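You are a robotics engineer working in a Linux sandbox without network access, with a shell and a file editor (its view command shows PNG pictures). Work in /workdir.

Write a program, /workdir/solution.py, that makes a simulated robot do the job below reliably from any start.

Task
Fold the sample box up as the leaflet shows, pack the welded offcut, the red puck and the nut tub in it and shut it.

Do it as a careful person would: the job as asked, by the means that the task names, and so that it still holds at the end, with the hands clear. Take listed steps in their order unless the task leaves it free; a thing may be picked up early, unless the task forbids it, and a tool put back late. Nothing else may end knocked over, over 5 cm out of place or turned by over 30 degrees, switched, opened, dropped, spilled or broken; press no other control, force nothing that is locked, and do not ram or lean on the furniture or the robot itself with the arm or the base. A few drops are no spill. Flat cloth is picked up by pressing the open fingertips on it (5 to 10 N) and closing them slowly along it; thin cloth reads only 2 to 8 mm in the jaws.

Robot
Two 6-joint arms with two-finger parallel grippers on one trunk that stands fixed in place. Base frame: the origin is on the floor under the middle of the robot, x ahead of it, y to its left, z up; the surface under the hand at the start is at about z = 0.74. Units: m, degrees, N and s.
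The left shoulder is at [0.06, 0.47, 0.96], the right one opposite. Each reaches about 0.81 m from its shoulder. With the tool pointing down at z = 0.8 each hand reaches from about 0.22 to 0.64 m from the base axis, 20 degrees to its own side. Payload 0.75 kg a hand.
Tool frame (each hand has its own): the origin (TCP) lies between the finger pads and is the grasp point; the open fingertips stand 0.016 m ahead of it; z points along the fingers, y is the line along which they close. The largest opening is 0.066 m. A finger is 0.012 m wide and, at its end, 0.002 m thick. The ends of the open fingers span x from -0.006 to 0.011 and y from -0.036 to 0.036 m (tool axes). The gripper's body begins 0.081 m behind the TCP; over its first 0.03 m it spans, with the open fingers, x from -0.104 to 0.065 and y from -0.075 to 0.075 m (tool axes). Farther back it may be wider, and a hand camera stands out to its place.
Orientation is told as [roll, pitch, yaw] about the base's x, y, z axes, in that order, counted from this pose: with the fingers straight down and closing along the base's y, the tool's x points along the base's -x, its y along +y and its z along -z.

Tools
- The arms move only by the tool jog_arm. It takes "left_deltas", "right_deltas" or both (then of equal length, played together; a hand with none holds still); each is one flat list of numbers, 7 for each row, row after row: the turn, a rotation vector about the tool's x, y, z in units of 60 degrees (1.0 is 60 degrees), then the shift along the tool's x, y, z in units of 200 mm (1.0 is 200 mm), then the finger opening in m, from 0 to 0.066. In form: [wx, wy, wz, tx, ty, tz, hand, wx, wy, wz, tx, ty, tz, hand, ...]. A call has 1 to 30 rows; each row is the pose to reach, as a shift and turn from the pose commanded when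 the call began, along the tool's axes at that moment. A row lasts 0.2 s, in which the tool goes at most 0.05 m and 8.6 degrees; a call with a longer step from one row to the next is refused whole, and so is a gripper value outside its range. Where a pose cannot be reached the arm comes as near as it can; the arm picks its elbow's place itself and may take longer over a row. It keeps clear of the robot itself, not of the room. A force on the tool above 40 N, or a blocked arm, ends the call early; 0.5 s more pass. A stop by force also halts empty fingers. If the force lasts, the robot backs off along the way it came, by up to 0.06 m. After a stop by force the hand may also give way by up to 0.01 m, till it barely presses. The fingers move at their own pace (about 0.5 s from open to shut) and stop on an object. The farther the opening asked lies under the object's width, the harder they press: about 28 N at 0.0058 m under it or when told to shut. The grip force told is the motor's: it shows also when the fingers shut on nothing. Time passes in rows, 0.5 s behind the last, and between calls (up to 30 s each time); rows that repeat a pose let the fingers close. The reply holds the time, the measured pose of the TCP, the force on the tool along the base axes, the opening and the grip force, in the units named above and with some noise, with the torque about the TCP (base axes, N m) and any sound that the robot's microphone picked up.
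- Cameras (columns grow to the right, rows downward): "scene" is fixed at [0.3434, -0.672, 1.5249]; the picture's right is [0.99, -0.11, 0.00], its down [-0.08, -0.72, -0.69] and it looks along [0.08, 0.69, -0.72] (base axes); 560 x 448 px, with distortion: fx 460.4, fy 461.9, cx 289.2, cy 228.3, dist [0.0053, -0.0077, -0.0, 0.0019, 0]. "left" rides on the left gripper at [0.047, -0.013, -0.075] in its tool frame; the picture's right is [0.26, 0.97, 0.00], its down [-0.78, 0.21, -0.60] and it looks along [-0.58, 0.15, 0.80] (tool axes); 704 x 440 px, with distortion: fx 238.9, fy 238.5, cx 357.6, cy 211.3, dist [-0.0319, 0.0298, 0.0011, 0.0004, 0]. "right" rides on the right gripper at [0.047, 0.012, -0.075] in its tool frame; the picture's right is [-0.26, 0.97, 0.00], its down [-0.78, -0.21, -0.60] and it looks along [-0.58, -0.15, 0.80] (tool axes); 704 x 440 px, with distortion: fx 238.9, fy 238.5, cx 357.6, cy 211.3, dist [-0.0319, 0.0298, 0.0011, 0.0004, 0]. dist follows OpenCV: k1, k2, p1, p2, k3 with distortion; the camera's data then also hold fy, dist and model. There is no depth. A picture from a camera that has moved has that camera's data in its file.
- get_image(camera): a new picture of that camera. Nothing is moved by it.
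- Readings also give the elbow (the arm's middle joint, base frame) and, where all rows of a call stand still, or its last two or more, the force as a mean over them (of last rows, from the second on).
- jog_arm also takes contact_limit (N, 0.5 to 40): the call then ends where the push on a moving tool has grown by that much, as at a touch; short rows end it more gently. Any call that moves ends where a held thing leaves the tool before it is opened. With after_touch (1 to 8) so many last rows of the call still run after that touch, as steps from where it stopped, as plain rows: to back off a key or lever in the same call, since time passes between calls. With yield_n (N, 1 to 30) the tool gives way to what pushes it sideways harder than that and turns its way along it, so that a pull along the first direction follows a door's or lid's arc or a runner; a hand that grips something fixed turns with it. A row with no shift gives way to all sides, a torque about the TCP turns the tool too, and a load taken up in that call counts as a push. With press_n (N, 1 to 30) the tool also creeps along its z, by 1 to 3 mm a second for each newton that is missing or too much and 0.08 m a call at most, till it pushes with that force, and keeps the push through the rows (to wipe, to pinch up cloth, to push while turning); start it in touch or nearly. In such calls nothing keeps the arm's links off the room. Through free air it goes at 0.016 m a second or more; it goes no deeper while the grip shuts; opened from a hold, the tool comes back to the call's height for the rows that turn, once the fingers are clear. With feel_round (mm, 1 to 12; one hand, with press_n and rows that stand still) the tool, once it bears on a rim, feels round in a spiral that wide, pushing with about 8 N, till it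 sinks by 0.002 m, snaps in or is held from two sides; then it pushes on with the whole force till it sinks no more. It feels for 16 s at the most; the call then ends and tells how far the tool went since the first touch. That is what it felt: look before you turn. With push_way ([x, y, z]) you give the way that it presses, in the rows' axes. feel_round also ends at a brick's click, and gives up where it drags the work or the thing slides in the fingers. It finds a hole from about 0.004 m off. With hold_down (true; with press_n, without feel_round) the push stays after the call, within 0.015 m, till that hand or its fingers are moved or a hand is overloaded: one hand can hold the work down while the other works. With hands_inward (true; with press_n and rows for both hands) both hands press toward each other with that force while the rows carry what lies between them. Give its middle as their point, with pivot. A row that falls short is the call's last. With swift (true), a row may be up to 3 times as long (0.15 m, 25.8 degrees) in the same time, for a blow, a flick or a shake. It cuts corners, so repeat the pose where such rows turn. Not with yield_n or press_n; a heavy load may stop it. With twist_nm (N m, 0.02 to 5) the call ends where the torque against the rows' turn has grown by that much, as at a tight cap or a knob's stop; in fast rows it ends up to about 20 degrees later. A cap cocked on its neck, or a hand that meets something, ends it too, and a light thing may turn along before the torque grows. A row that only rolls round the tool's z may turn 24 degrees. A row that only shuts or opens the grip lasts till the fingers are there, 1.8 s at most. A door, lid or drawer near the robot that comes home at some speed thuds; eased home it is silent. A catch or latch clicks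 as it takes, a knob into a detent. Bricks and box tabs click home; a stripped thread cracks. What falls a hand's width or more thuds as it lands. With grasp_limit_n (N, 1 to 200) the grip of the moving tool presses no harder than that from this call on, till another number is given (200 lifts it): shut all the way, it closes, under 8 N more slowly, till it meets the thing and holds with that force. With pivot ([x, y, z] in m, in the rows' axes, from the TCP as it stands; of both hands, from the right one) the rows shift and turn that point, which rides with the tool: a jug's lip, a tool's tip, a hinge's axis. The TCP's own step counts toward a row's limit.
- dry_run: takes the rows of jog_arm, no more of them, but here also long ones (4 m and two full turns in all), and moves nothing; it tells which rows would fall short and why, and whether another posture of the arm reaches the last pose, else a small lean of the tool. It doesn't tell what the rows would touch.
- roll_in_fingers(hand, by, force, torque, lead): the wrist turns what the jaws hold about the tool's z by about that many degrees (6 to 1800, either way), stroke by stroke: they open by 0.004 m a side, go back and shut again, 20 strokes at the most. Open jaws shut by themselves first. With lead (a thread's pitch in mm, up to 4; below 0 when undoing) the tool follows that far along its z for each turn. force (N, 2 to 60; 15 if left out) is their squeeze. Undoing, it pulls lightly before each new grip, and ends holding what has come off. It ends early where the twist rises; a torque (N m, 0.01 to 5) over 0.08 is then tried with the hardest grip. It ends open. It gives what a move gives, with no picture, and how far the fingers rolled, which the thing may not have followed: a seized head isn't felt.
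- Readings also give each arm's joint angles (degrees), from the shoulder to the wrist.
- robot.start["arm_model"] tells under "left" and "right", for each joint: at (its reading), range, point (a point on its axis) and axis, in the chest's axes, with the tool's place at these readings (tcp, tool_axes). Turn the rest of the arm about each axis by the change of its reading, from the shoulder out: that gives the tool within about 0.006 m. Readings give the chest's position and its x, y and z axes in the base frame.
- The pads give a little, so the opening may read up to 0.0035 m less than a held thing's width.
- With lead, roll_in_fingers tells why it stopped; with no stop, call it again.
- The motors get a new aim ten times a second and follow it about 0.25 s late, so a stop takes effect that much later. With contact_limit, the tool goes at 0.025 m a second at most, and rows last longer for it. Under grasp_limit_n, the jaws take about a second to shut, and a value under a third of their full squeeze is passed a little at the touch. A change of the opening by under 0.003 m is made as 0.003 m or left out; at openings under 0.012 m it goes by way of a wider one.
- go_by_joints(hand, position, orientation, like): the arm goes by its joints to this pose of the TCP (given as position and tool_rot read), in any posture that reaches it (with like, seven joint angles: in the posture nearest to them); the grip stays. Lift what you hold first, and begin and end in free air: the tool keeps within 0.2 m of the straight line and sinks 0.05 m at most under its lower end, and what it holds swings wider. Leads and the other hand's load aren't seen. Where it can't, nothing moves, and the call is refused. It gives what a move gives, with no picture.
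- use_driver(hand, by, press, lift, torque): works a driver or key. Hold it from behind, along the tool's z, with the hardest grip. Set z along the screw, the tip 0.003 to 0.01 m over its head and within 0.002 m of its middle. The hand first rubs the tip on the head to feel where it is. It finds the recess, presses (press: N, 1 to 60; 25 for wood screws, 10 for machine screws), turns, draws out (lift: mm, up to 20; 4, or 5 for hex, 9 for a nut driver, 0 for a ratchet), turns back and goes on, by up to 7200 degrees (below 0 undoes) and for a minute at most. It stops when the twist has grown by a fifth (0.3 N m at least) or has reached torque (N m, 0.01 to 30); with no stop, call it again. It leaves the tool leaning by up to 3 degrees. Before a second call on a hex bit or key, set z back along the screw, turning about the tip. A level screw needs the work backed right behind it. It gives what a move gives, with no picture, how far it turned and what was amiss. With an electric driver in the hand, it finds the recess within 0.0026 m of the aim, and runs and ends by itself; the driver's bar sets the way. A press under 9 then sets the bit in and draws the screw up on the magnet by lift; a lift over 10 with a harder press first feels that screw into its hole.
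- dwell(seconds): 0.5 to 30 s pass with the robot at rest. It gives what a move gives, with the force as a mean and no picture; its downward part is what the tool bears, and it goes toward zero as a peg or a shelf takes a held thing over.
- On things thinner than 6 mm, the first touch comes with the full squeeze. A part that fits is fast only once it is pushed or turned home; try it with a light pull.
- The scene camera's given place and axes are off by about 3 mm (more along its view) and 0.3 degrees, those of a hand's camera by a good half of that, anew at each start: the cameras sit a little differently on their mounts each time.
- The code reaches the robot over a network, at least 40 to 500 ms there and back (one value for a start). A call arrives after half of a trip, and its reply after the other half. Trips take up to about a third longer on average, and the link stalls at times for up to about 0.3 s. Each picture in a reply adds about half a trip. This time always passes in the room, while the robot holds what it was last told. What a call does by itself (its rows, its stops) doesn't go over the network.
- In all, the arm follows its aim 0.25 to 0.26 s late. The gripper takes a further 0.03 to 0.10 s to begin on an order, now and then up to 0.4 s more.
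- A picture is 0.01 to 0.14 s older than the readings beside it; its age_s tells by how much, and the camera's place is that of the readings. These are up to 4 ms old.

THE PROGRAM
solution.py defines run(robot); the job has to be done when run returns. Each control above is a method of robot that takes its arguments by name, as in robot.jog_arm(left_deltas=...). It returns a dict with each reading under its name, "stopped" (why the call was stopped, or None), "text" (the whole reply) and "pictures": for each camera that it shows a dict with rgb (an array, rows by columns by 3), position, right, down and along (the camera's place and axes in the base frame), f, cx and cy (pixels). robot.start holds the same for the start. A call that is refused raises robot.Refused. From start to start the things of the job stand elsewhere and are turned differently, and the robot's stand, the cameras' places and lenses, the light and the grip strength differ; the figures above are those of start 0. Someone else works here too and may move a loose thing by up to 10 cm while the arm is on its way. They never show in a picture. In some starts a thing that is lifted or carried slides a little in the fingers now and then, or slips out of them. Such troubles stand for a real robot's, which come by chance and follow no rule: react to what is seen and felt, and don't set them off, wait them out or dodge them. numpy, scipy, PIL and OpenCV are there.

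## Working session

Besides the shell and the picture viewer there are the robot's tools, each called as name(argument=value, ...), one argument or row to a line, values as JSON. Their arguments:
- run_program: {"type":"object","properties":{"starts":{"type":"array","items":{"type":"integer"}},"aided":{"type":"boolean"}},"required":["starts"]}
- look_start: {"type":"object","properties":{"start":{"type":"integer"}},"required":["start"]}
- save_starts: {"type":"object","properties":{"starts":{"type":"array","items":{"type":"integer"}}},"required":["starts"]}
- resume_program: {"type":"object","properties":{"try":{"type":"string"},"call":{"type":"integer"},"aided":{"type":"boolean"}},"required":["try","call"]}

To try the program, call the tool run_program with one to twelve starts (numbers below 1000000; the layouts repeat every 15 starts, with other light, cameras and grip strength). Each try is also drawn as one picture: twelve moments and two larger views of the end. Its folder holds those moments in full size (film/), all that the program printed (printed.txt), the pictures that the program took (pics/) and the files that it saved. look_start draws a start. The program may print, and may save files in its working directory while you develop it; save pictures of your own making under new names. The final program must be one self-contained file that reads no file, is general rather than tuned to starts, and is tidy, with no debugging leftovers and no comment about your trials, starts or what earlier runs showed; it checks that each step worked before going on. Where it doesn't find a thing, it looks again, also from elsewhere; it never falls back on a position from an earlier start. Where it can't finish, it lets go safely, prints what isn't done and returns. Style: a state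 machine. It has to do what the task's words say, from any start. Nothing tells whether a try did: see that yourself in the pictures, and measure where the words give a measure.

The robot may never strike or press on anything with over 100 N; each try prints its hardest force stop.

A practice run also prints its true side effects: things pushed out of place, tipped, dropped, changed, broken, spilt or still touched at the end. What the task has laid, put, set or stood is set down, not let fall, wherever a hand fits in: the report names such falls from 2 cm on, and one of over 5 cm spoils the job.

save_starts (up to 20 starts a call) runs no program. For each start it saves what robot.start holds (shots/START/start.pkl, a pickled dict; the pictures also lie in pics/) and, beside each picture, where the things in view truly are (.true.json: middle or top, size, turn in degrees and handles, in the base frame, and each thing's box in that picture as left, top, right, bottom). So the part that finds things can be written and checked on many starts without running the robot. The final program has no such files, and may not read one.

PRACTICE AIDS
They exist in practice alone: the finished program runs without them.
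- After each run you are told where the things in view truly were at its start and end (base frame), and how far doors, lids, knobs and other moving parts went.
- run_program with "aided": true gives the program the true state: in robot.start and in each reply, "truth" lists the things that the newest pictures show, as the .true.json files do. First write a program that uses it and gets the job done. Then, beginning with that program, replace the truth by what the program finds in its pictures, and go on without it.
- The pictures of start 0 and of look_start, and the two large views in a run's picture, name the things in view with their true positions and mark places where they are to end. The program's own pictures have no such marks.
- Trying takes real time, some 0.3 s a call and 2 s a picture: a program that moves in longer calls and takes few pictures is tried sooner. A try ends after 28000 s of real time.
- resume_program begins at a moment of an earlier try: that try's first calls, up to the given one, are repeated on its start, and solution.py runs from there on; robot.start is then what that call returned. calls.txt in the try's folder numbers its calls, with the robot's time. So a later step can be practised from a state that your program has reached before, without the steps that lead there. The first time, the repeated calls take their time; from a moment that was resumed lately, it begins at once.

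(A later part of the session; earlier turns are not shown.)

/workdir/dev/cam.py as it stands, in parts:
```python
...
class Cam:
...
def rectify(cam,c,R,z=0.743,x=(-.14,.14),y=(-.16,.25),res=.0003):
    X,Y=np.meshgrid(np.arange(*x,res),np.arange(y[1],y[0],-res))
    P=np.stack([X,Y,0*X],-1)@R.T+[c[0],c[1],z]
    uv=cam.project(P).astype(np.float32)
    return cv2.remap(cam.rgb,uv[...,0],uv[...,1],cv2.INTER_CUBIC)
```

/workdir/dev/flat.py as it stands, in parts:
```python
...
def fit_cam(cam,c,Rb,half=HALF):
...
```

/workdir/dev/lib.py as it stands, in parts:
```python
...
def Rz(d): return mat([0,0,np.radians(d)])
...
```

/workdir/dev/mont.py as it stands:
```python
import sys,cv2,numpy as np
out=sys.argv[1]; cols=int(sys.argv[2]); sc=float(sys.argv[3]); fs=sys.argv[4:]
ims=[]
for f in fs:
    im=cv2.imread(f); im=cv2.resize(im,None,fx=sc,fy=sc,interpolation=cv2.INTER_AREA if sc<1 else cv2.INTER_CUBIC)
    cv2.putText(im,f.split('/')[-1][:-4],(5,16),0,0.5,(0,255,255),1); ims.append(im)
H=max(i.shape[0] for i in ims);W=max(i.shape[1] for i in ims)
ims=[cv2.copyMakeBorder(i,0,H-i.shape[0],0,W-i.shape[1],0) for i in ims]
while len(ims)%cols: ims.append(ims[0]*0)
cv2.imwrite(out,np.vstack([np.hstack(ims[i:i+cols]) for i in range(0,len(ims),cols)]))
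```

```bash
cd /workdir; cat dev/kin.py dev/bot.py dev/cam.py dev/flat.py dev/lib.py
```

```text
from lib import *
SG={'left':-1.,'right':1.}
FL=np.array([[0,0,1.],[0,1,0],[-1,0,0]])
L1=np.hypot(.3,.06); A1=np.degrees(np.arctan2(.06,.3)); L2=.3; L3=.1997
def fk(h,q):
    s=SG[h]; B=Rz(s*q[0]); e=SH[h]+B@Ry(q[1]+A1)@[0,0,L1]; F=B@Ry(q[1]+q[2]-90); w=e+F@[L2,0,0]
    R=F@Rx(s*q[3])@Ry(q[4])@Rx(s*q[5])@FL
    return w+L3*R[:,2],R
def ik(h,p,R,near=None):
    s=SG[h]; w=np.asarray(p)-L3*R[:,2]-SH[h]; d=np.linalg.norm(w); r=np.hypot(w[0],w[1])
    q0=s*np.degrees(np.arctan2(w[1],w[0])); d=min(d,L1+L2-1e-5)
    a=np.degrees(np.arccos((L1**2+d*d-L2**2)/(2*L1*d))); b=np.degrees(np.arccos((d*d-L1**2-L2**2)/(2*L1*L2)))
    q1=np.degrees(np.arctan2(r,w[2]))-a-A1; q2=b+A1
    M=(Rz(s*q0)@Ry(q1+q2-90)).T@R@FL.T
    q4=np.degrees(np.arccos(np.clip(M[0,0],-1,1))); q3=np.degrees(np.arctan2(M[1,0],-M[2,0])); q5=np.degrees(np.arctan2(M[0,1],M[0,2]))
    q=np.array([q0,q1,q2,s*q3,q4,s*q5])
    if near is not None:
        o=q.copy(); o[4]*=-1; o[3]=(o[3]+360)%360-180; o[5]=(o[5]+360)%360-180
        if abs(o-near).sum()<abs(q-near).sum(): q=o
    return q
def qread(r,h): return np.delete(np.array(r[h+'_joint angles']),2)
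def jac(h,q):
    p,R=fk(h,q); J=np.zeros((6,6))
    for i in range(6):
        d=np.zeros(6); d[i]=1e-3; p2,R2=fk(h,q+d); J[:,i]=np.r_[p2-p,rv(R2@R.T)]/np.radians(1e-3)
    return J
from kin import *
LIM=np.array([[-175,175],[-104,70],[2,178],[-175,175],[-105,126],[-175,175]])
KNOWN=set(['stopped','text','time','chest position','chest axes','truth','pictures','arm_model','taken','stops so far'])
KP=np.array([48,280,280,78,40,10.])
def servo(q):
    xw=L1*np.sin(np.radians(q[1]+A1))+L2*np.sin(np.radians(q[1]+q[2]))
    up=0.22; dn=1.65+(xw-0.38)*5
    return np.array([0,(up+dn)/2,0.42,0,0.1,0]),np.array([0.08,(dn-up)/2,0.55,0.2,0.25,0.15])
class Arm:
    def __init__(s,h,r):
        s.h=h; s.take(r); s.way=np.zeros(6); s.aim=(s.p,s.R); s.sent=s.q-servo(s.q)[0]; s.open=min(0.066,r[h+'_opening']+1e-4); s.dp=np.zeros(3); s.dR=np.eye(3); s.push=np.zeros(3); s.qa=s.q.copy()
    def true(s): return s.p+s.dp,s.R@s.dR
    def take(s,r):
        h=s.h; s.p=np.array(r[h+'_position']); s.R=rot_of(r[h+'_tool_rot']); s.q=ik(h,s.p,s.R,near=qread(r,h)); s.F=np.array(r[h+'_force']); s.o=r[h+'_opening']; s.g=r[h+'_grasp_force']
    def sync(s):
        b,d=servo(s.q); firm=abs(s.way)>0.99
        s.sent=np.where(firm,s.q-b+d*s.way,np.clip(s.sent,s.q-b-d*1.3,s.q-b+d*1.3))
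class Bot:
    def __init__(s,robot):
        s.r=robot; s.last=robot.start; s.n=0; s.arm={h:Arm(h,s.last) for h in SH}; s.T=s.last.get('truth')
    def note(s,r):
        s.n+=1
        if r.get('truth'): s.T=r['truth']
        if 'left_position' in r:
            s.last=r
            for a in s.arm.values(): a.take(r)
        ex={k:v for k,v in r.items() if k not in KNOWN and not k.startswith(('left_','right_')) and 'joints allow' not in k}
        if ex or r.get('stopped'): print('   !!',s.n,r.get('stopped'),ex)
        return r
    def move(s,left=None,right=None,step=0.025,turn=6,hold=0,free=True,**kw):
        """waypoints: (p,R,opening,push)"""
        W={h:w for h,w in (('left',left),('right',right)) if w is not None}
        W={h:([w] if isinstance(w,tuple) else w) for h,w in W.items()}
        cur={h:(*s.arm[h].aim,s.arm[h].open,s.arm[h].push) for h in W}; rows={h:[] for h in W}
        for i in range(len(next(iter(W.values())))):
            nxt={h:tuple(cur[h][k] if (k>=len(W[h][i]) or W[h][i][k] is None) else np.asarray(W[h][i][k],float) for k in range(4)) for h in W}
            n=max(max(1,int(np.ceil(np.linalg.norm(nxt[h][0]-cur[h][0])/step-1e-6)),int(np.ceil(np.linalg.norm(nxt[h][3]-cur[h][3])/5-1e-6)),int(np.ceil(np.degrees(np.linalg.norm(rv(cur[h][1].T@nxt[h][1])))/turn-1e-6))) for h in W)
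            for h in W:
                a,b=cur[h],nxt[h]; w=rv(a[1].T@b[1])
                for k in range(1,n+1): rows[h].append((a[0]+(b[0]-a[0])*k/n,a[1]@mat(w*k/n),a[2]+(b[2]-a[2])*k/n,a[3]+(b[3]-a[3])*k/n))
            cur=nxt
        for h in W: rows[h]+=[rows[h][-1]]*hold
        N=len(rows[h])
        for i in range(0,N,30):
            args={}
            for h in W:
                a=s.arm[h]; p0,Rc=fk(h,a.sent); f=[]
                for p,R,o,F in rows[h][i:i+30]:
                    pr,Rr=p-a.dp,R@a.dR.T
                    q=ik(h,pr,Rr,near=a.qa)
                    if reach(h,pr,Rr)>0.6 or (q<LIM[:,0]+2).any() or (q>LIM[:,1]-2).any(): raise RuntimeError(f'out of reach {h} {p} {q} {reach(h,pr,Rr)}')
                    if F.any(): q=q+np.degrees(jac(h,q)[:3].T@F/KP)
                    a.way=np.clip(a.way+(q-a.qa)/0.15,-1,1); a.qa=q; b,d=servo(q); a.sent=q-b+d*a.way; pc,Rr=fk(h,a.sent)
                    f+=list(np.degrees(rv(Rc.T@Rr))/60)+list(Rc.T@(pc-p0)/0.2)+[min(0.066,max(0,o))]
                    a.aim=(p,R); a.open=o; a.push=F
                args[h+'_deltas']=[float(x) for x in f]
            r=s.note(s.r.jog_arm(**args,**kw))
            if r['stopped']:
                for a in s.arm.values(): a.aim=a.true(); a.way*=0; a.sent=a.q.copy(); a.push=np.zeros(3); a.qa=a.q.copy()
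                break
        if free and not r['stopped']:
            for h in W:
                if not s.arm[h].push.any(): s.arm[h].sync()
        return r
    def calib(s,h):
        from flat import Cam,fit_cam
        cam=Cam(s.pic(h)); c,yaw=s.box(); a=s.arm[h]
        R,p,m,res=fit_cam(cam,c,Rz(yaw)); D=R@cam.R.T
        a.dp=p+D@(a.p-cam.p)-a.p; a.dR=a.R.T@D@a.R; a.aim=a.true()
        print('   calib',h,m[3].sum(),round(res,2),(a.dp*1e3).round(1),np.degrees(rv(a.dR)).round(1))
    def show(s,h,tag=''):
        a=s.arm[h]
        print(f"[{s.n}] {tag} {h} err={((a.true()[0]-a.aim[0])*1000).round(1)} F={a.F.round(0)} o={a.o}")
    def pic(s,cam,name=None):
        r=s.note(s.r.get_image(camera=cam)); p=r['pictures'][cam]
        d={'cam':cam,'pic':p,'read':{k:v for k,v in s.last.items() if k not in('pictures','text','truth')},'truth':r.get('truth')}
        pickle.dump(d,open(f'shot_{name or s.n}_{cam}.pkl','wb'))
        return p
    def truth(s): return {t['name'].replace('sample box ',''):t for t in s.T or []}
    def angles(s,tag=''):
        T=s.truth(); print('   ',tag,{k:v['now'] for k,v in T.items() if 'now' in v and abs(v['now'])>0.5}, [(T[k]['centre'],T[k]['yaw'],T[k]['tilt']) for k in ('sample box',) if k in T])
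    def box(s):
        T=s.truth(); t=T['sample box']; A=[(0,0)]; B=[t['centre'][:2]]
        for k,v in PIV.items():
            if k in T and all(abs(T[j]['now'])<3 for j in DEP.get(k,[]) if j in T) and all(j in T for j in DEP.get(k,[])): A.append(v); B.append(T[k]['pivot'][:2])
        A=np.array(A)/1000; B=np.array(B)
        if len(A)<3: return np.array([*B[0],0.74]),t['yaw']
        a=A-A.mean(0); b=B-B.mean(0); yaw=np.degrees(np.arctan2((a[:,0]*b[:,1]-a[:,1]*b[:,0]).sum(),(a*b).sum()))
        return np.array([*(B.mean(0)-Rz(yaw)[:2,:2]@A.mean(0)),0.74]),yaw
PIV={'left side':(-84,0),'right side':(84,0),'back wall':(0,59),'front wall':(0,-59),'lid':(0,96),'lid flap':(0,204),'wall top':(0,-96),'inner wall':(0,-103)}
DEP={'lid':['back wall'],'lid flap':['back wall','lid'],'wall top':['front wall'],'inner wall':['front wall','wall top']}
def tcp_for(tip,R,local): return np.asarray(tip)-R@np.asarray(local)
def frame_zy(z,y):
    z=unit(z); y=unit(np.asarray(y,float)-z*np.dot(z,y)); return np.c_[np.cross(y,z),y,z]
def lean(heading,a): return Rz(heading)@np.array([np.sin(np.radians(a)),0,-np.cos(np.radians(a))])
import numpy as np, cv2
from scipy.spatial.transform import Rotation as Rot
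class Cam:
    def __init__(s,pic):
        s.rgb=pic['rgb']; s.p=np.array(pic['position'],float)
        M=np.array([pic['right'],pic['down'],pic['along']],float).T
        u,_,vt=np.linalg.svd(M); s.R=u@vt
        s.K=np.array([[pic['f'],0,pic['cx']],[0,pic.get('fy',pic['f']),pic['cy']],[0,0,1.]]); s.d=np.array(pic.get('dist',np.zeros(5)),float)
    def project(s,P,R=None,p=None):
        R=s.R if R is None else R; p=s.p if p is None else p
        c=(np.asarray(P,float)-p)@R; z=np.maximum(c[...,2],1e-4); x=c[...,0]/z; y=c[...,1]/z
        k1,k2,p1,p2,k3=s.d; r2=np.minimum(x*x+y*y,6); g=1+r2*(k1+r2*(k2+r2*k3))
        u=x*g+2*p1*x*y+p2*(r2+2*x*x); v=y*g+p1*(r2+2*y*y)+2*p2*x*y
        return np.stack([s.K[0,0]*u+s.K[0,2],s.K[1,1]*v+s.K[1,2]],-1)
    def rays(s,uv):
        n=cv2.undistortPointsIter(np.asarray(uv,float).reshape(-1,1,2),s.K,s.d,None,None,(3,30,1e-9)).reshape(-1,2)
        return np.c_[n,np.ones(len(n))]@s.R.T
    def onplane(s,uv,z):
        r=s.rays(uv); return s.p+r*((z-s.p[2])/r[:,2])[:,None]
def frame(c,yaw):
    return np.array(c,float), Rot.from_euler('z',yaw,degrees=True).as_matrix()
def rectify(cam,c,R,z=0.743,x=(-.14,.14),y=(-.16,.25),res=.0003):
    X,Y=np.meshgrid(np.arange(*x,res),np.arange(y[1],y[0],-res))
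    P=np.stack([X,Y,0*X],-1)@R.T+[c[0],c[1],z]
    uv=cam.project(P).astype(np.float32)
    return cv2.remap(cam.rgb,uv[...,0],uv[...,1],cv2.INTER_CUBIC)
from cam import *
from scipy.ndimage import map_coordinates
HALF=np.array([(0,233),(63,233),(75,204),(79,204),(79,197),(108,187),(108,137),(102,123),(94,111),(84,102),(79,100),
 (79,96),(82.5,96),(82.5,59),(87,56),(87,101),(109,101),(119,83),(119,56),(121,56),(121,-56),(119,-56),(119,-84),(109,-102),(87,-102),(87,-56),(85.5,-59),(85.5,-96),(81,-96),(81,-103),(79,-138),(62,-138),(61,-141),(31,-141),(30,-138),(0,-138)],float)
def outline(half=HALF,step=4):
    P=[];N=[];I=[]
    for i,(a,b) in enumerate(zip(half[:-1],half[1:])):
        L=np.linalg.norm(b-a)
        if L<9 or i in(12,14,24,26): continue
        t=(b-a)/L; n=np.array([-t[1],t[0]])
        for s in np.linspace(2.5,L-2.5,max(2,int(L/step))):
            for m in (1,-1): P.append((a+t*s)*[m,1]); N.append(n*[m,1]); I.append((i,s/L,m))
    return np.array(P)/1000,np.array(N),I
def cardness(rgb):
    f=rgb.astype(np.float32); return (f[...,0]-f[...,1]), f.max(-1)
def measure(cam,R,p,c,Rb,P,N,rng,img):
    D,V=img
    W=np.c_[P,np.zeros(len(P))]@Rb.T+[c[0],c[1],0.743]; Nw=np.c_[N,np.zeros(len(P))]@Rb.T
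    W[((p-W)*Nw).sum(1)>0,2]=0.740
    uv=cam.project(W,R,p); T=np.cross([0,0,1],Nw); t=cam.project(W+T*1e-3,R,p)-uv; t/=np.linalg.norm(t,axis=1)[:,None]+1e-9
    n=np.c_[t[:,1],-t[:,0]]; n*=np.sign(((cam.project(W+Nw*1e-3,R,p)-uv)*n).sum(1))[:,None]
    s=np.arange(-rng-3,rng+3.01,.5); S=uv[:,None]+s[None,:,None]*n[:,None]
    d=map_coordinates(D,[S[...,1],S[...,0]],order=1,cval=np.nan); v=map_coordinates(V,[S[...,1],S[...,0]],order=1,cval=0)
    out=np.full(len(P),np.nan)
    for k in range(len(P)):
        g=d[k,:-10]-d[k,10:]; ok=(d[k,:-10]>10)&(d[k,10:]<-8)
        if not ok.any(): continue
        g=np.where(ok,g-0.3*abs(s[5:-5]),-1); j=int(np.argmax(g)); seg=d[k,j:j+11]
        lvl=(seg[0]+seg[-1])/2; q=np.nonzero((seg[:-1]>=lvl)&(seg[1:]<lvl))[0]
        if len(q): q=q[0]; out[k]=s[j+q]+.5*(seg[q]-lvl)/(seg[q]-seg[q+1])
    ok=np.isfinite(out)&(((W-p)@R)[:,2]>0.03)
    return W,uv+n*np.nan_to_num(out)[:,None],n,ok
def fit_cam(cam,c,Rb,half=HALF):
    from scipy.optimize import least_squares
    P,N,I=outline(half); img=cardness(cam.rgb); R,p=cam.R,cam.p
    for rng,fs in((25,6),(15,3),(8,1.5),(4,.5),(3,.3)):
        W,q,n,ok=measure(cam,R,p,c,Rb,P,N,rng,img)
        def f(x): return np.r_[((cam.project(W[ok],Rot.from_rotvec(x[:3]).as_matrix()@R,p+x[3:])-q[ok])*n[ok]).sum(1),x[:3]*3,x[3:]*10]
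        r=least_squares(f,np.zeros(6),loss='cauchy',f_scale=fs,x_scale=[.01]*3+[.001]*3); R=Rot.from_rotvec(r.x[:3]).as_matrix()@R; p=p+r.x[3:]
    return R,p,(W,q,n,ok,I),np.median(abs(r.fun[:-6]))
import os, time, pickle
import numpy as np, cv2
from scipy.spatial.transform import Rotation as Rot
np.set_printoptions(precision=4, suppress=True, linewidth=200)
R0 = np.diag([-1., 1., -1.])
SH = {'left': np.array([0.06,0.47,0.96]), 'right': np.array([0.06,-0.47,0.96])}
def rot_of(rpy): return Rot.from_euler('xyz', rpy, degrees=True).as_matrix() @ R0
def rpy_of(R): return Rot.from_matrix(R @ R0.T).as_euler('xyz', degrees=True)
def rv(R): return Rot.from_matrix(R).as_rotvec()
def mat(v): return Rot.from_rotvec(v).as_matrix()
def Rz(d): return mat([0,0,np.radians(d)])
def Ry(d): return mat([0,np.radians(d),0])
def Rx(d): return mat([np.radians(d),0,0])
def unit(v): v=np.asarray(v,float); return v/np.linalg.norm(v)
def tool(heading, lean=0, spin=0):
    """fingers point down, leaned by `lean` toward `heading`; camera on the far/upper side for spin 0"""
    return Rz(heading) @ Ry(-lean) @ R0 @ Rz(spin)
def reach(hand,p,R): return np.linalg.norm(np.asarray(p)-0.1997*R[:,2]-SH[hand])
class Bot:
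    def __init__(s, robot):
        s.r=robot; s.last=robot.start; s.n=0; s.log=[]
        s.cmd={h:s.read(h) for h in SH}
        s.open={h:min(0.066,robot.start[h+'_opening']+0.0001) for h in SH}
    def read(s,h): return np.array(s.last[h+'_position']), rot_of(s.last[h+'_tool_rot'])
    def note(s,r):
        s.n+=1
        if 'left_position' in r: s.last=r
        return r
    def joints(s,h,p,R,like=None):
        kw={} if like is None else {'like':list(like)}
        r=s.note(s.r.go_by_joints(hand=h,position=[float(x) for x in p],orientation=[float(x) for x in rpy_of(R)],**kw))
        s.cmd[h]=(np.array(p,float),R); return r
    def move(s,left=None,right=None,step=0.03,turn=7,hold=0,**kw):
        """each: list of (p,R,opening) waypoints, both of same length"""
        W={h:w for h,w in (('left',left),('right',right)) if w is not None}
        W={h:([w] if isinstance(w,tuple) else w) for h,w in W.items()}
        cur={h:(s.cmd[h][0],s.cmd[h][1],s.open[h]) for h in W}; rows={h:[] for h in W}
        for i in range(len(next(iter(W.values())))):
            nxt={h:tuple(cur[h][k] if (k>=len(W[h][i]) or W[h][i][k] is None) else W[h][i][k] for k in range(3)) for h in W}
            n=max(max(1,int(np.ceil(np.linalg.norm(nxt[h][0]-cur[h][0])/step-1e-6)),int(np.ceil(np.degrees(np.linalg.norm(rv(cur[h][1].T@nxt[h][1])))/turn-1e-6))) for h in W)
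            for h in W:
                a,b=cur[h],nxt[h]; w=rv(a[1].T@b[1])
                for k in range(1,n+1): rows[h].append((a[0]+(np.asarray(b[0])-a[0])*k/n,a[1]@mat(w*k/n),a[2]+(b[2]-a[2])*k/n))
            cur={h:(np.asarray(nxt[h][0],float),nxt[h][1],nxt[h][2]) for h in W}
        for h in W: rows[h]+= [rows[h][-1]]*hold
        N=len(rows[h])
        for i in range(0,N,30):
            args={}
            for h in W:
                p0,Rc=s.cmd[h]; f=[]
                for p,R,o in rows[h][i:i+30]: f+= list(np.degrees(rv(Rc.T@R))/60)+list(Rc.T@(p-p0)/0.2)+[min(0.066,max(0,o))]
                args[h+'_deltas']=[float(x) for x in f]
            r=s.note(s.r.jog_arm(**args,**kw))
            for h in W:
                e=rows[h][i:i+30][-1]; s.cmd[h]=(e[0],e[1]); s.open[h]=e[2]
            if r['stopped']:
                print('STOPPED',r['stopped'])
                for h in W: s.cmd[h]=s.read(h)
                break
        return r
    def show(s,h,tag=''):
        p,R=s.read(h); c,Rc=s.cmd[h]
        print(f"[{s.n}] {tag} {h} p={p} err={((p-c)*1000).round(1)} rerr={np.degrees(rv(R@Rc.T)).round(1)} F={s.last[h+'_force']} o={s.last[h+'_opening']} g={s.last[h+'_grasp_force']}")
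    def pic(s,cam,name=None):
        r=s.note(s.r.get_image(camera=cam)); p=r['pictures'][cam]
        d={'cam':cam,'pic':p,'read':{k:v for k,v in s.last.items() if k not in('pictures','text','truth')},'truth':r.get('truth'),'cmd':dict(s.cmd)}
        pickle.dump(d,open(f'shot_{name or s.n}_{cam}.pkl','wb'))
        return p
    def truth(s): return {t['name'].replace('sample box ',''):t for t in s.last.get('truth',[])}
    def angles(s,tag=''):
        T=s.truth(); print('   ',tag,{k:v['now'] for k,v in T.items() if 'now' in v and abs(v['now'])>0.5}, [T[k] and (T[k]['centre'],T[k]['yaw'],T[k]['tilt']) for k in ('sample box',) if k in T])
```

View /workdir/start0/pics/000_scene.png

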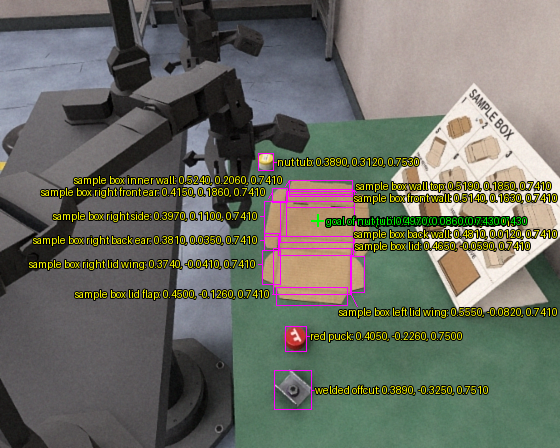

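```bash
cd /workdir; ls runs/012_start13 runs/012_start13/pics v; cat solution.py; cat dev/t3.py; cat shots/0/pics/*scene.true.json | head -c 6000
```

```text
runs/012_start13:
calls.txt
film
film.png
pics
printed.txt
shot_o10_left.pkl
shot_o11_left.pkl
shot_o22_right.pkl
shot_o23_right.pkl
shot_v0_left.pkl
shot_v12_right.pkl
shot_v13_right.pkl
shot_v14_right.pkl
shot_v15_right.pkl
shot_v16_right.pkl
shot_v17_right.pkl
shot_v18_right.pkl
shot_v19_right.pkl
shot_v1_left.pkl
shot_v20_right.pkl
shot_v21_right.pkl
shot_v2_left.pkl
shot_v3_left.pkl
shot_v4_left.pkl
shot_v5_left.pkl
shot_v6_left.pkl
shot_v7_left.pkl
shot_v8_left.pkl
shot_v99_scene.pkl
shot_v9_left.pkl
solution.py

runs/012_start13/pics:
000_left.json
000_left.png
000_right.json
000_right.png
000_scene.json
000_scene.png
003_left.json
003_left.png
006_left.json
006_left.png
008_left.json
008_left.png
011_left.json
011_left.png
013_left.json
013_left.png
015_left.json
015_left.png
018_left.json
018_left.png
021_left.json
021_left.png
023_left.json
023_left.png
026_left.json
026_left.png
028_left.json
028_left.png
030_left.json
030_left.png
035_right.json
035_right.png
038_right.json
038_right.png
040_right.json
040_right.png
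043_right.json
043_right.png
045_right.json
045_right.png
047_right.json
047_right.png
050_right.json
050_right.png
053_right.json
053_right.png
055_right.json
055_right.png
058_right.json
058_right.png
060_right.json
060_right.png
062_right.json
062_right.png
065_scene.json
065_scene.png

v:
all_a.png
all_b.png
blank10.png
leaf10.png
m.png
import sys; sys.path.insert(0,'/workdir/dev')
from bot import *
def run(robot):
    b=Bot(robot); c,yaw=b.box(); Rb=Rz(yaw); print(c,yaw)
    W=lambda x,y,z: c+Rb@np.array([x,y,z])/1000
    k=0
    park={'left':(np.array([0.3,0.4,1.0]),tool(-20)),'right':(np.array([0.3,-0.4,1.0]),tool(20))}
    for h,o,sg in (('left','right',-1),('right','left',1)):
        b.move(**{o:park[o]})
        for (x,y,z,hd,ln) in [(0.42,0.0,0.90,50,-5),(0.47,-0.08,0.86,40,-10),(0.44,-0.10,0.86,90,-10),(0.44,-0.12,0.84,0,-20),(0.36,-0.05,0.84,0,-20),(0.40,-0.14,0.82,60,-25),(0.38,-0.15,0.83,-30,-20),(0.36,-0.04,0.83,120,-15),(0.46,-0.12,0.83,10,-20),(0.46,-0.18,0.88,60,-25)]:
            p=np.array([x,y*sg,z]); R=tool(hd*sg,ln)
            while reach(h,p,R)>0.585: p=p+unit(SH[h]-p)*[1,1,0]*0.01
            try: b.move(**{h:(p,R)},hold=1,step=0.04,turn=7)
            except RuntimeError as e: print(e); continue
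            b.pic(h,f'v{k}'); k+=1
        for op in (0.04,0.02):
            b.move(**{h:(None,None,op)},hold=2); b.pic(h,f'o{k}'); k+=1
        b.move(**{h:(*park[h],0.066)})
    b.pic('scene','v99'); print(' '*3000)
import sys,pickle,glob; sys.path.insert(0,'/workdir/dev')
from kin import *
np.set_printoptions(precision=2)
for run in sys.argv[1:]:
  D=pickle.load(open(run+'/servo.pkl','rb'))
  for h in SH:
    prev=None; X=[]
    for d in D[1:]:
        c,r,q,F,T=d[h]; qc=ik(h,*c,near=q); qr=ik(h,*r,near=q)
        if prev is not None:
            B=Rz(SG[h]*qr[0])[:,0]; xe=L1*np.sin(np.radians(qr[1]+A1)); xw=xe+L2*np.sin(np.radians(qr[1]+qr[2])); xt=(r[0]-SH[h])@B
            X.append(np.r_[qc-prev,qr-qc,xe,xw,xt])
        prev=qc
    X=np.array(X); out=[]
    for j in range(6):
        o=[]
        for sg in (1,-1):
            m=X[:,j]*sg>2; o.append(f'{X[m,6+j].mean():5.2f}+-{X[m,6+j].std():.2f}')
        out.append('/'.join(o))
    print(run[-7:],h[0],' | '.join(out))
    for sg in (1,-1):
        m=X[:,1]*sg>2; print('   xw',X[m,13].round(2)[:12],'\n   e2',X[m,7][:12])
{"time_s": 0.0, "things": [{"name": "sample box", "centre": [0.497, 0.087, 0.741], "size": [0.168, 0.118, 0.003], "yaw": 167.0, "tilt": 0, "foot_top_z": [0.74, 0.743], "box": [280, 201, 354, 242]}, {"name": "welded offcut", "centre": [0.389, -0.325, 0.751], "size": [0.05, 0.04, 0.022], "yaw": -49.0, "tilt": 0, "foot_top_z": [0.74, 0.762], "box": [274, 370, 311, 409]}, {"name": "sample box inside", "top": [0.497, 0.086, 0.743], "size": [0.141, 0.081], "yaw": 167.0}, {"name": "red puck", "centre": [0.405, -0.226, 0.75], "size": [0.04, 0.04, 0.02], "yaw": 108.0, "tilt": 0, "foot_top_z": [0.74, 0.76], "box": [285, 326, 306, 351]}, {"name": "nut tub", "centre": [0.389, 0.312, 0.753], "size": [0.042, 0.042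, 0.026], "yaw": -104.0, "tilt": 0, "foot_top_z": [0.74, 0.766], "box": [258, 153, 273, 170]}, {"name": "sample box right lid wing", "centre": [0.374, -0.041, 0.741], "handles": [[0.364, -0.047, 0.741]], "moves": "turns", "axis": [0.22, 0.98, 0.0], "pivot": [0.387, -0.042, 0.741], "now": 0.0, "shut_open": [90.0, 0.0], "box": [262, 250, 280, 284]}, {"name": "sample box lid flap", "centre": [0.45, -0.126, 0.741], "handles": [[0.448, -0.132, 0.741]], "moves": "turns", "axis": [-0.98, 0.22, 0.0], "pivot": [0.453, -0.112, 0.741], "now": 0.0, "shut_open": [90.0, 0.0], "box": [276, 287, 347, 305]}, {"name": "sample box right side", "centre": [0.397, 0.11, 0.741], "moves": "turns", "axis": [0.22, 0.98, 0.0], "pivot": [0.415, 0.106, 0.741], "now": 0.0, "shut_open": [90.0, 0.0], "box": [264, 201, 286, 236]}, {"name": "sample box right back ear", "centre": [0.381, 0.035, 0.741], "handles": [[0.382, 0.019, 0.741]], "moves": "turns", "axis": [-0.98, 0.22, 0.0], "pivot": [0.385, 0.056, 0.741], "now": 0.0, "shut_open": [90.0, 0.0], "box": [264, 233, 279, 250]}, {"name": "sample box lid", "centre": [0.465, -0.059, 0.741], "moves": "turns", "axis": [-0.98, 0.22, 0.0], "pivot": [0.477, -0.006, 0.741], "now": -0.0, "shut_open": [90.0, 0.0], "box": [273, 248, 351, 294]}, {"name": "sample box right front ear", "centre": [0.415, 0.186, 0.741], "handles": [[0.422, 0.202, 0.741]], "moves": "turns", "axis": [0.98, -0.22, 0.0], "pivot": [0.409, 0.164, 0.741], "now": -0.0, "shut_open": [90.0, 0.0], "box": [272, 188, 287, 202]}, {"name": "sample box back wall", "centre": [0.481, 0.012, 0.741], "moves": "turns", "axis": [-0.98, 0.22, 0.0], "pivot": [0.485, 0.03, 0.741], "now": -0.0, "shut_open": [90.0, 0.0], "box": [278, 236, 353, 255]}, {"name": "sample box left lid wing", "centre": [0.555, -0.082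, 0.741], "handles": [[0.561, -0.091, 0.741]], "moves": "turns", "axis": [-0.22, -0.98, 0.0], "pivot": [0.542, -0.077, 0.741], "now": 0.0, "shut_open": [90.0, 0.0], "box": [350, 256, 364, 292]}, {"name": "sample box front wall", "centre": [0.514, 0.163, 0.741], "moves": "turns", "axis": [0.98, -0.22, 0.0], "pivot": [0.51, 0.145, 0.741], "now": -0.0, "shut_open": [90.0, 0.0], "box": [286, 191, 354, 207]}, {"name": "sample box wall top", "centre": [0.519, 0.185, 0.741], "moves": "turns", "axis": [0.98, -0.22, 0.0], "pivot": [0.518, 0.181, 0.741], "now": -0.0, "shut_open": [90.0, 0.0], "box": [289, 189, 352, 196]}, {"name": "sample box inner wall", "centre": [0.524, 0.206, 0.741], "handles": [[0.526, 0.215, 0.741]], "moves": "turns", "axis": [0.98, -0.22, 0.0], "pivot": [0.52, 0.188, 0.741], "now": 0.0, "shut_open": [90.0, 0.0], "box": [289, 180, 352, 194]}]}
```

View /workdir/v/leaf10.png

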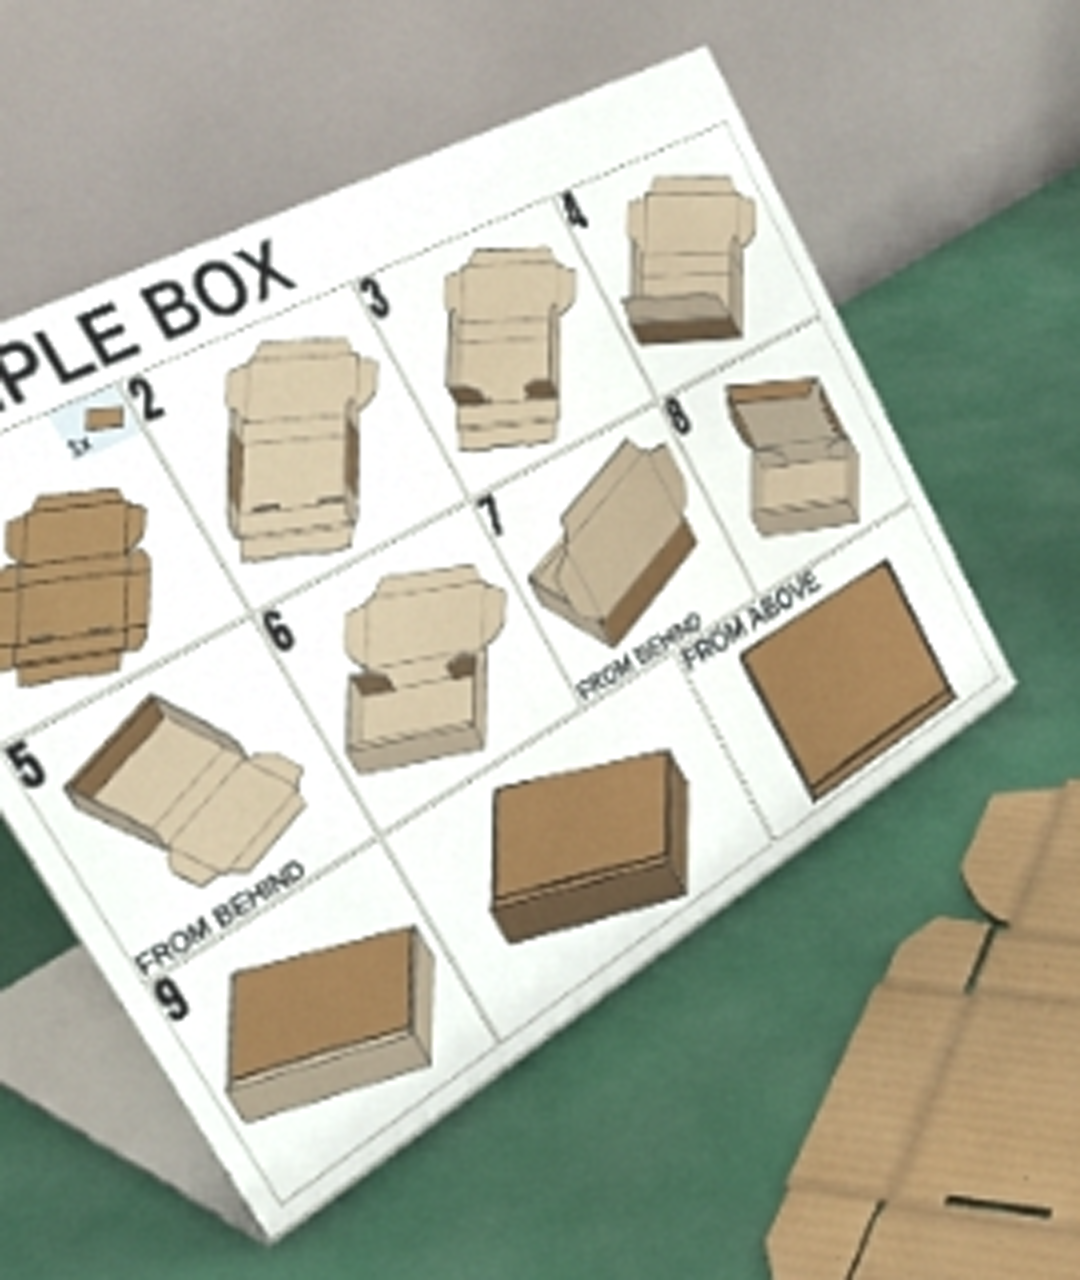

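View /workdir/v/blank10.png

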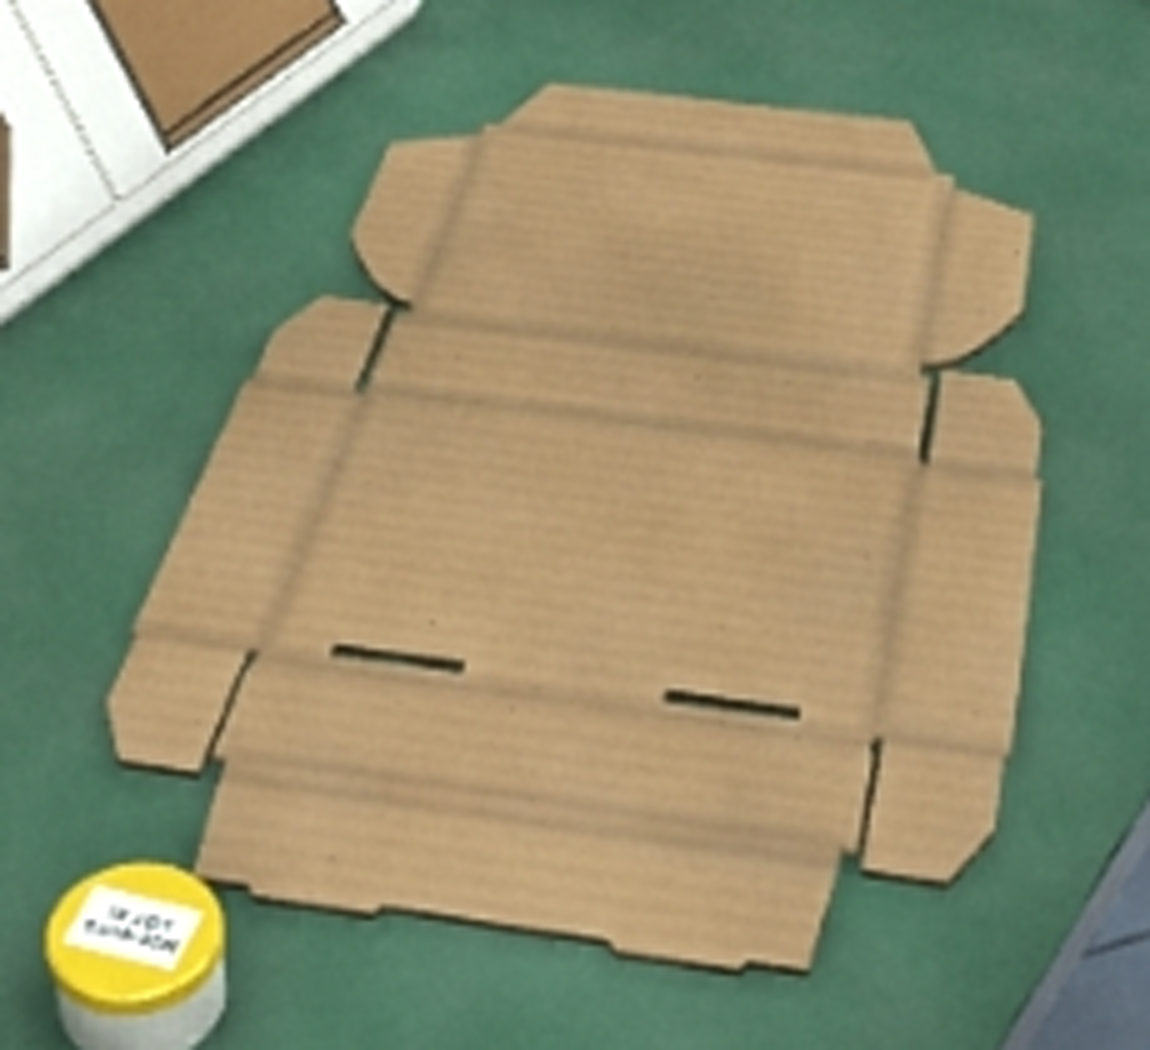

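```bash
cd /workdir; python3 dev/mont.py v/m.png 3 0.7 runs/012_start13/pics/0{03,06,08,11,13,15,18,21,23,26,28,30}_left.png
```

```text
(no output)
```

View /workdir/v/m.png

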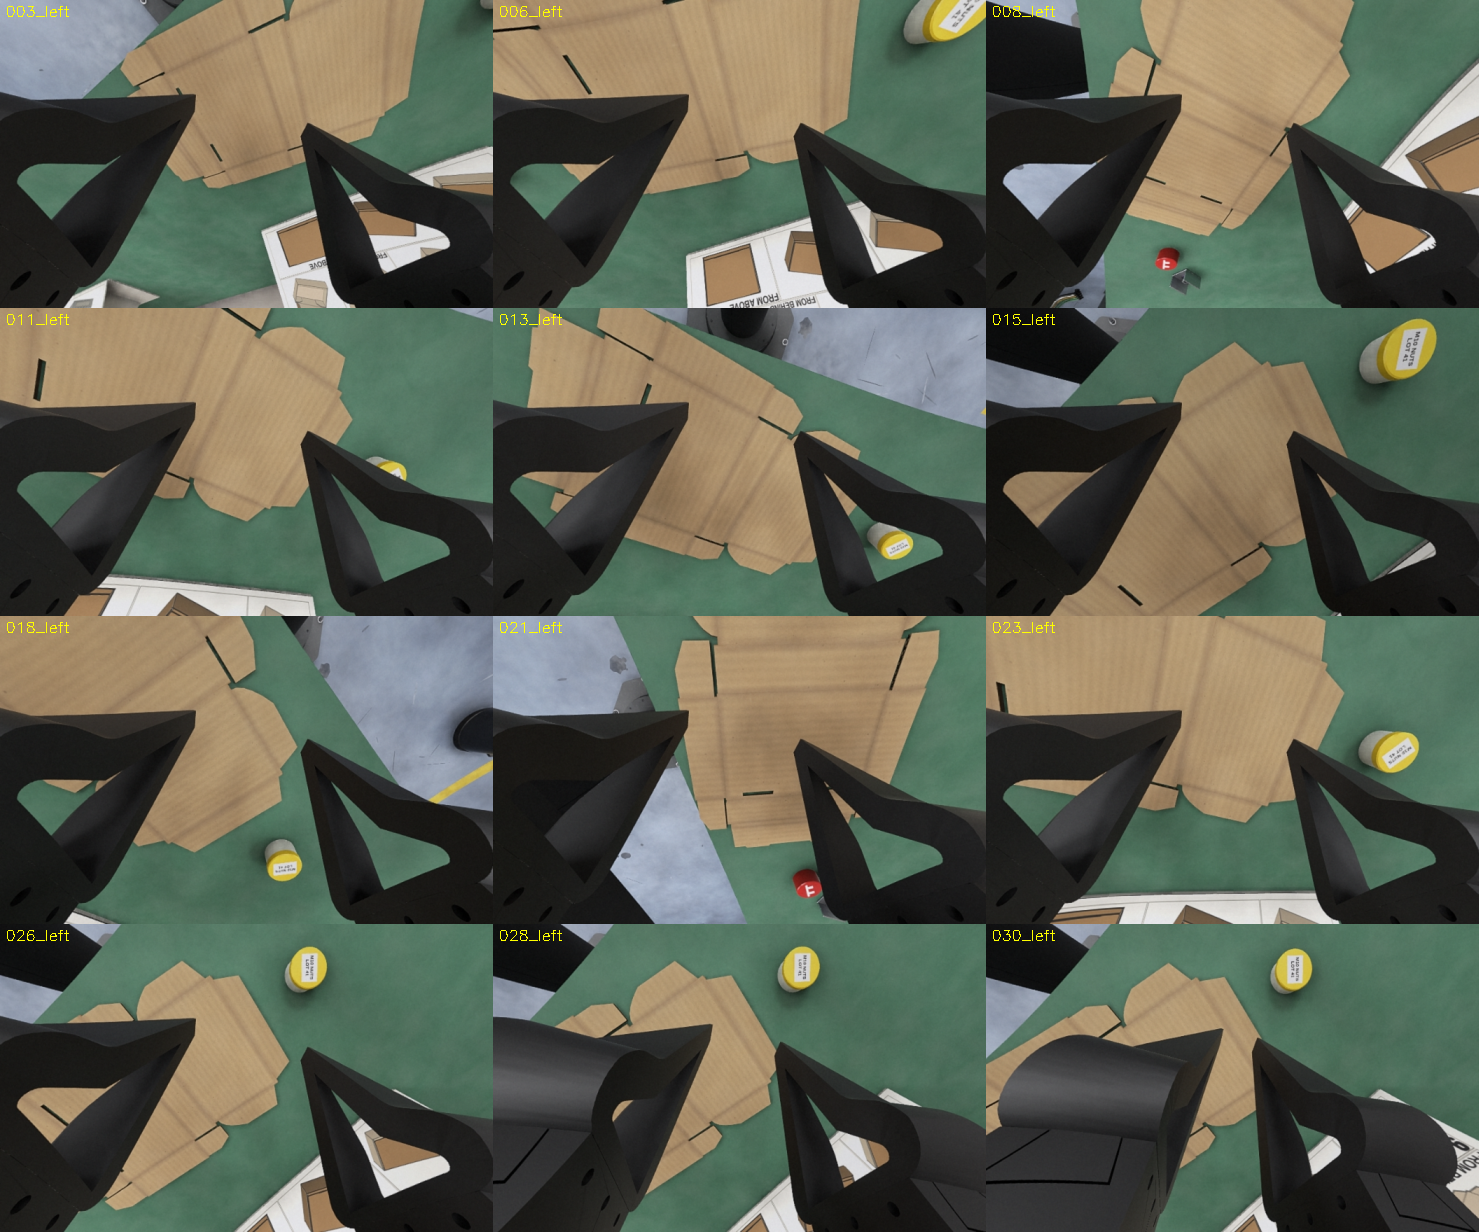

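```bash
cd /workdir; cat > dev/ba.py <<'E'
import sys,glob,pickle; sys.path.insert(0,'/workdir/dev')
from flat import *
from lib import Rz
from scipy.optimize import least_squares
TP=np.load('dev/true_start_pose.npy')
views=[]
for f in sorted(glob.glob('runs/012_start13/shot_v*t.pkl')): views.append((f,13))
for f in sorted(glob.glob('runs/003_start0/shot_?_left.pkl')): views.append((f,0))
acc=0;wt=0
out=[]
for f,k in views:
    d=pickle.load(open(f,'rb')); cam=Cam(d['pic']); c=np.r_[TP[k][:2]/1000,.74]; Rb=Rz(TP[k][2])
    R,p,m,res=fit_cam(cam,c,Rb); print(f[-18:],m[3].sum(),round(res,2),((p-cam.p)*1e3).round(1),np.degrees(Rot.from_matrix(R@cam.R.T).as_rotvec()).round(1),round(cam.p[2]-.74,3))
    if m[3].sum()<40: continue
    out.append((f,c,Rb,R,p))
    cam.R,cam.p=R,p
    im=rectify(cam,c,Rb,res=.0002).astype(np.float32)
    X,Y=np.meshgrid(np.arange(-.14,.14,.0002),np.arange(.25,-.16,-.0002)); P=np.stack([X,Y,0*X],-1)@Rb.T+[c[0],c[1],.743]
    dist=np.linalg.norm(P-p,axis=-1); w=((p[2]-.743)/dist)**2/dist**4
    bad=cv2.dilate((cv2.blur(im.max(-1),(41,41))<55).astype(np.uint8),np.ones((51,51)))>0
    w=w*~bad; acc=acc+im*w[...,None]; wt=wt+w
pickle.dump(out,open('dev/ba_views.pkl','wb'))
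im=(acc/(wt[...,None]+1e-9)).clip(0,255).astype(np.uint8); cv2.imwrite('v/avg0.png',im[...,::-1])
E
time python3 dev/ba.py
```

```text
3/shot_v0_left.pkl 164 0.09 [-2.9 -1.6 -4.5] [-1.  -0.4  2.3] 0.234
shot_v12_right.pkl 180 0.13 [ 3.5 -4.   4.1] [ 0.5  3.  -2.4] 0.238
shot_v13_right.pkl 126 0.11 [ 3.3 -3.7  4. ] [ 1.1  2.8 -2.7] 0.201
shot_v14_right.pkl 216 0.15 [ 0.7 -5.4  1.7] [ 0.8  2.6 -3. ] 0.206
shot_v15_right.pkl 80 0.12 [14.2  2.5 14.4] [ 0.1  5.6 -3. ] 0.187
shot_v16_right.pkl 158 0.11 [ 8.6 -1.1  7.7] [ 0.2  3.4 -2.7] 0.188
shot_v17_right.pkl 108 0.08 [ 2.8 -3.1  4.4] [ 0.4  2.4 -3.2] 0.167
shot_v18_right.pkl 58 0.05 [15.3 -6.7  7.7] [ 2.4  5.  -3.4] 0.176
shot_v19_right.pkl 179 0.13 [ 3.8 -8.3  1.7] [ 0.3  2.8 -3.4] 0.175
3/shot_v1_left.pkl 105 0.09 [-2.  0. -5.] [-1.  -0.6  2.2] 0.203
shot_v20_right.pkl 72 0.17 [11.9 -0.4 12.1] [ 0.7  5.  -2.7] 0.177
shot_v21_right.pkl 137 0.12 [ 1.9 -3.7  3.1] [ 0.9  2.2 -2.6] 0.228
3/shot_v2_left.pkl 149 0.11 [-3.  -0.6 -4.4] [-1.1 -0.3  2.3] 0.204
3/shot_v3_left.pkl 107 0.17 [-1.  -0.5 -4.5] [-0.2 -0.4  2.5] 0.188
3/shot_v4_left.pkl 193 0.17 [-0.2 -0.6 -3.3] [-0.3 -0.1  2.4] 0.186
3/shot_v5_left.pkl 111 0.14 [-4.2  0.4 -6.1] [-0.8 -1.3  2.1] 0.168
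3/shot_v6_left.pkl 109 0.21 [ 0.2  1.3 -3.7] [-0.4 -0.2  2.6] 0.176
3/shot_v7_left.pkl 142 0.16 [-4.6 -0.8 -4.2] [-1.1 -0.3  2.2] 0.176
3/shot_v8_left.pkl 93 0.13 [ 1.8 -3.4 -4.4] [0.4 0.3 2.9] 0.178
3/shot_v9_left.pkl 180 0.14 [-0.5 -0.7 -5.8] [-0.5 -0.4  2.1] 0.228
t0/shot_0_left.pkl 197 0.14 [-0.8 -1.7  1.6] [-0.3  0.9  3. ] 0.235
t0/shot_1_left.pkl 187 0.13 [-0.8 -2.   1.7] [-0.3  0.9  3.1] 0.179
t0/shot_2_left.pkl 125 0.08 [-1.  -1.2  1.1] [-0.6  1.   3. ] 0.127
t0/shot_3_left.pkl 153 0.13 [-1.8 -1.6  0.3] [-0.6  1.1  3.1] 0.161
t0/shot_4_left.pkl 122 0.07 [-1.3 -0.9  0.6] [-1.1  1.6  2.8] 0.148
t0/shot_5_left.pkl 150 0.08 [-3.5  0.2 -0.4] [-0.4  0.7  3.1] 0.174
t0/shot_6_left.pkl 85 0.08 [0.5 0.3 0.7] [-0.1  0.5  2.9] 0.178
t0/shot_7_left.pkl 127 0.14 [2.4 1.3 1.9] [-1.2  1.5  2.8] 0.162
t0/shot_8_left.pkl 78 0.1 [-15.8   2.7  -6.8] [-2.5 -2.3  2.4] 0.232
t0/shot_9_left.pkl 155 0.1 [-1.6 -1.5  1.2] [-0.4  0.7  3.2] 0.178
real	0m15.781s
user	0m13.350s
sys	0m3.172s
```

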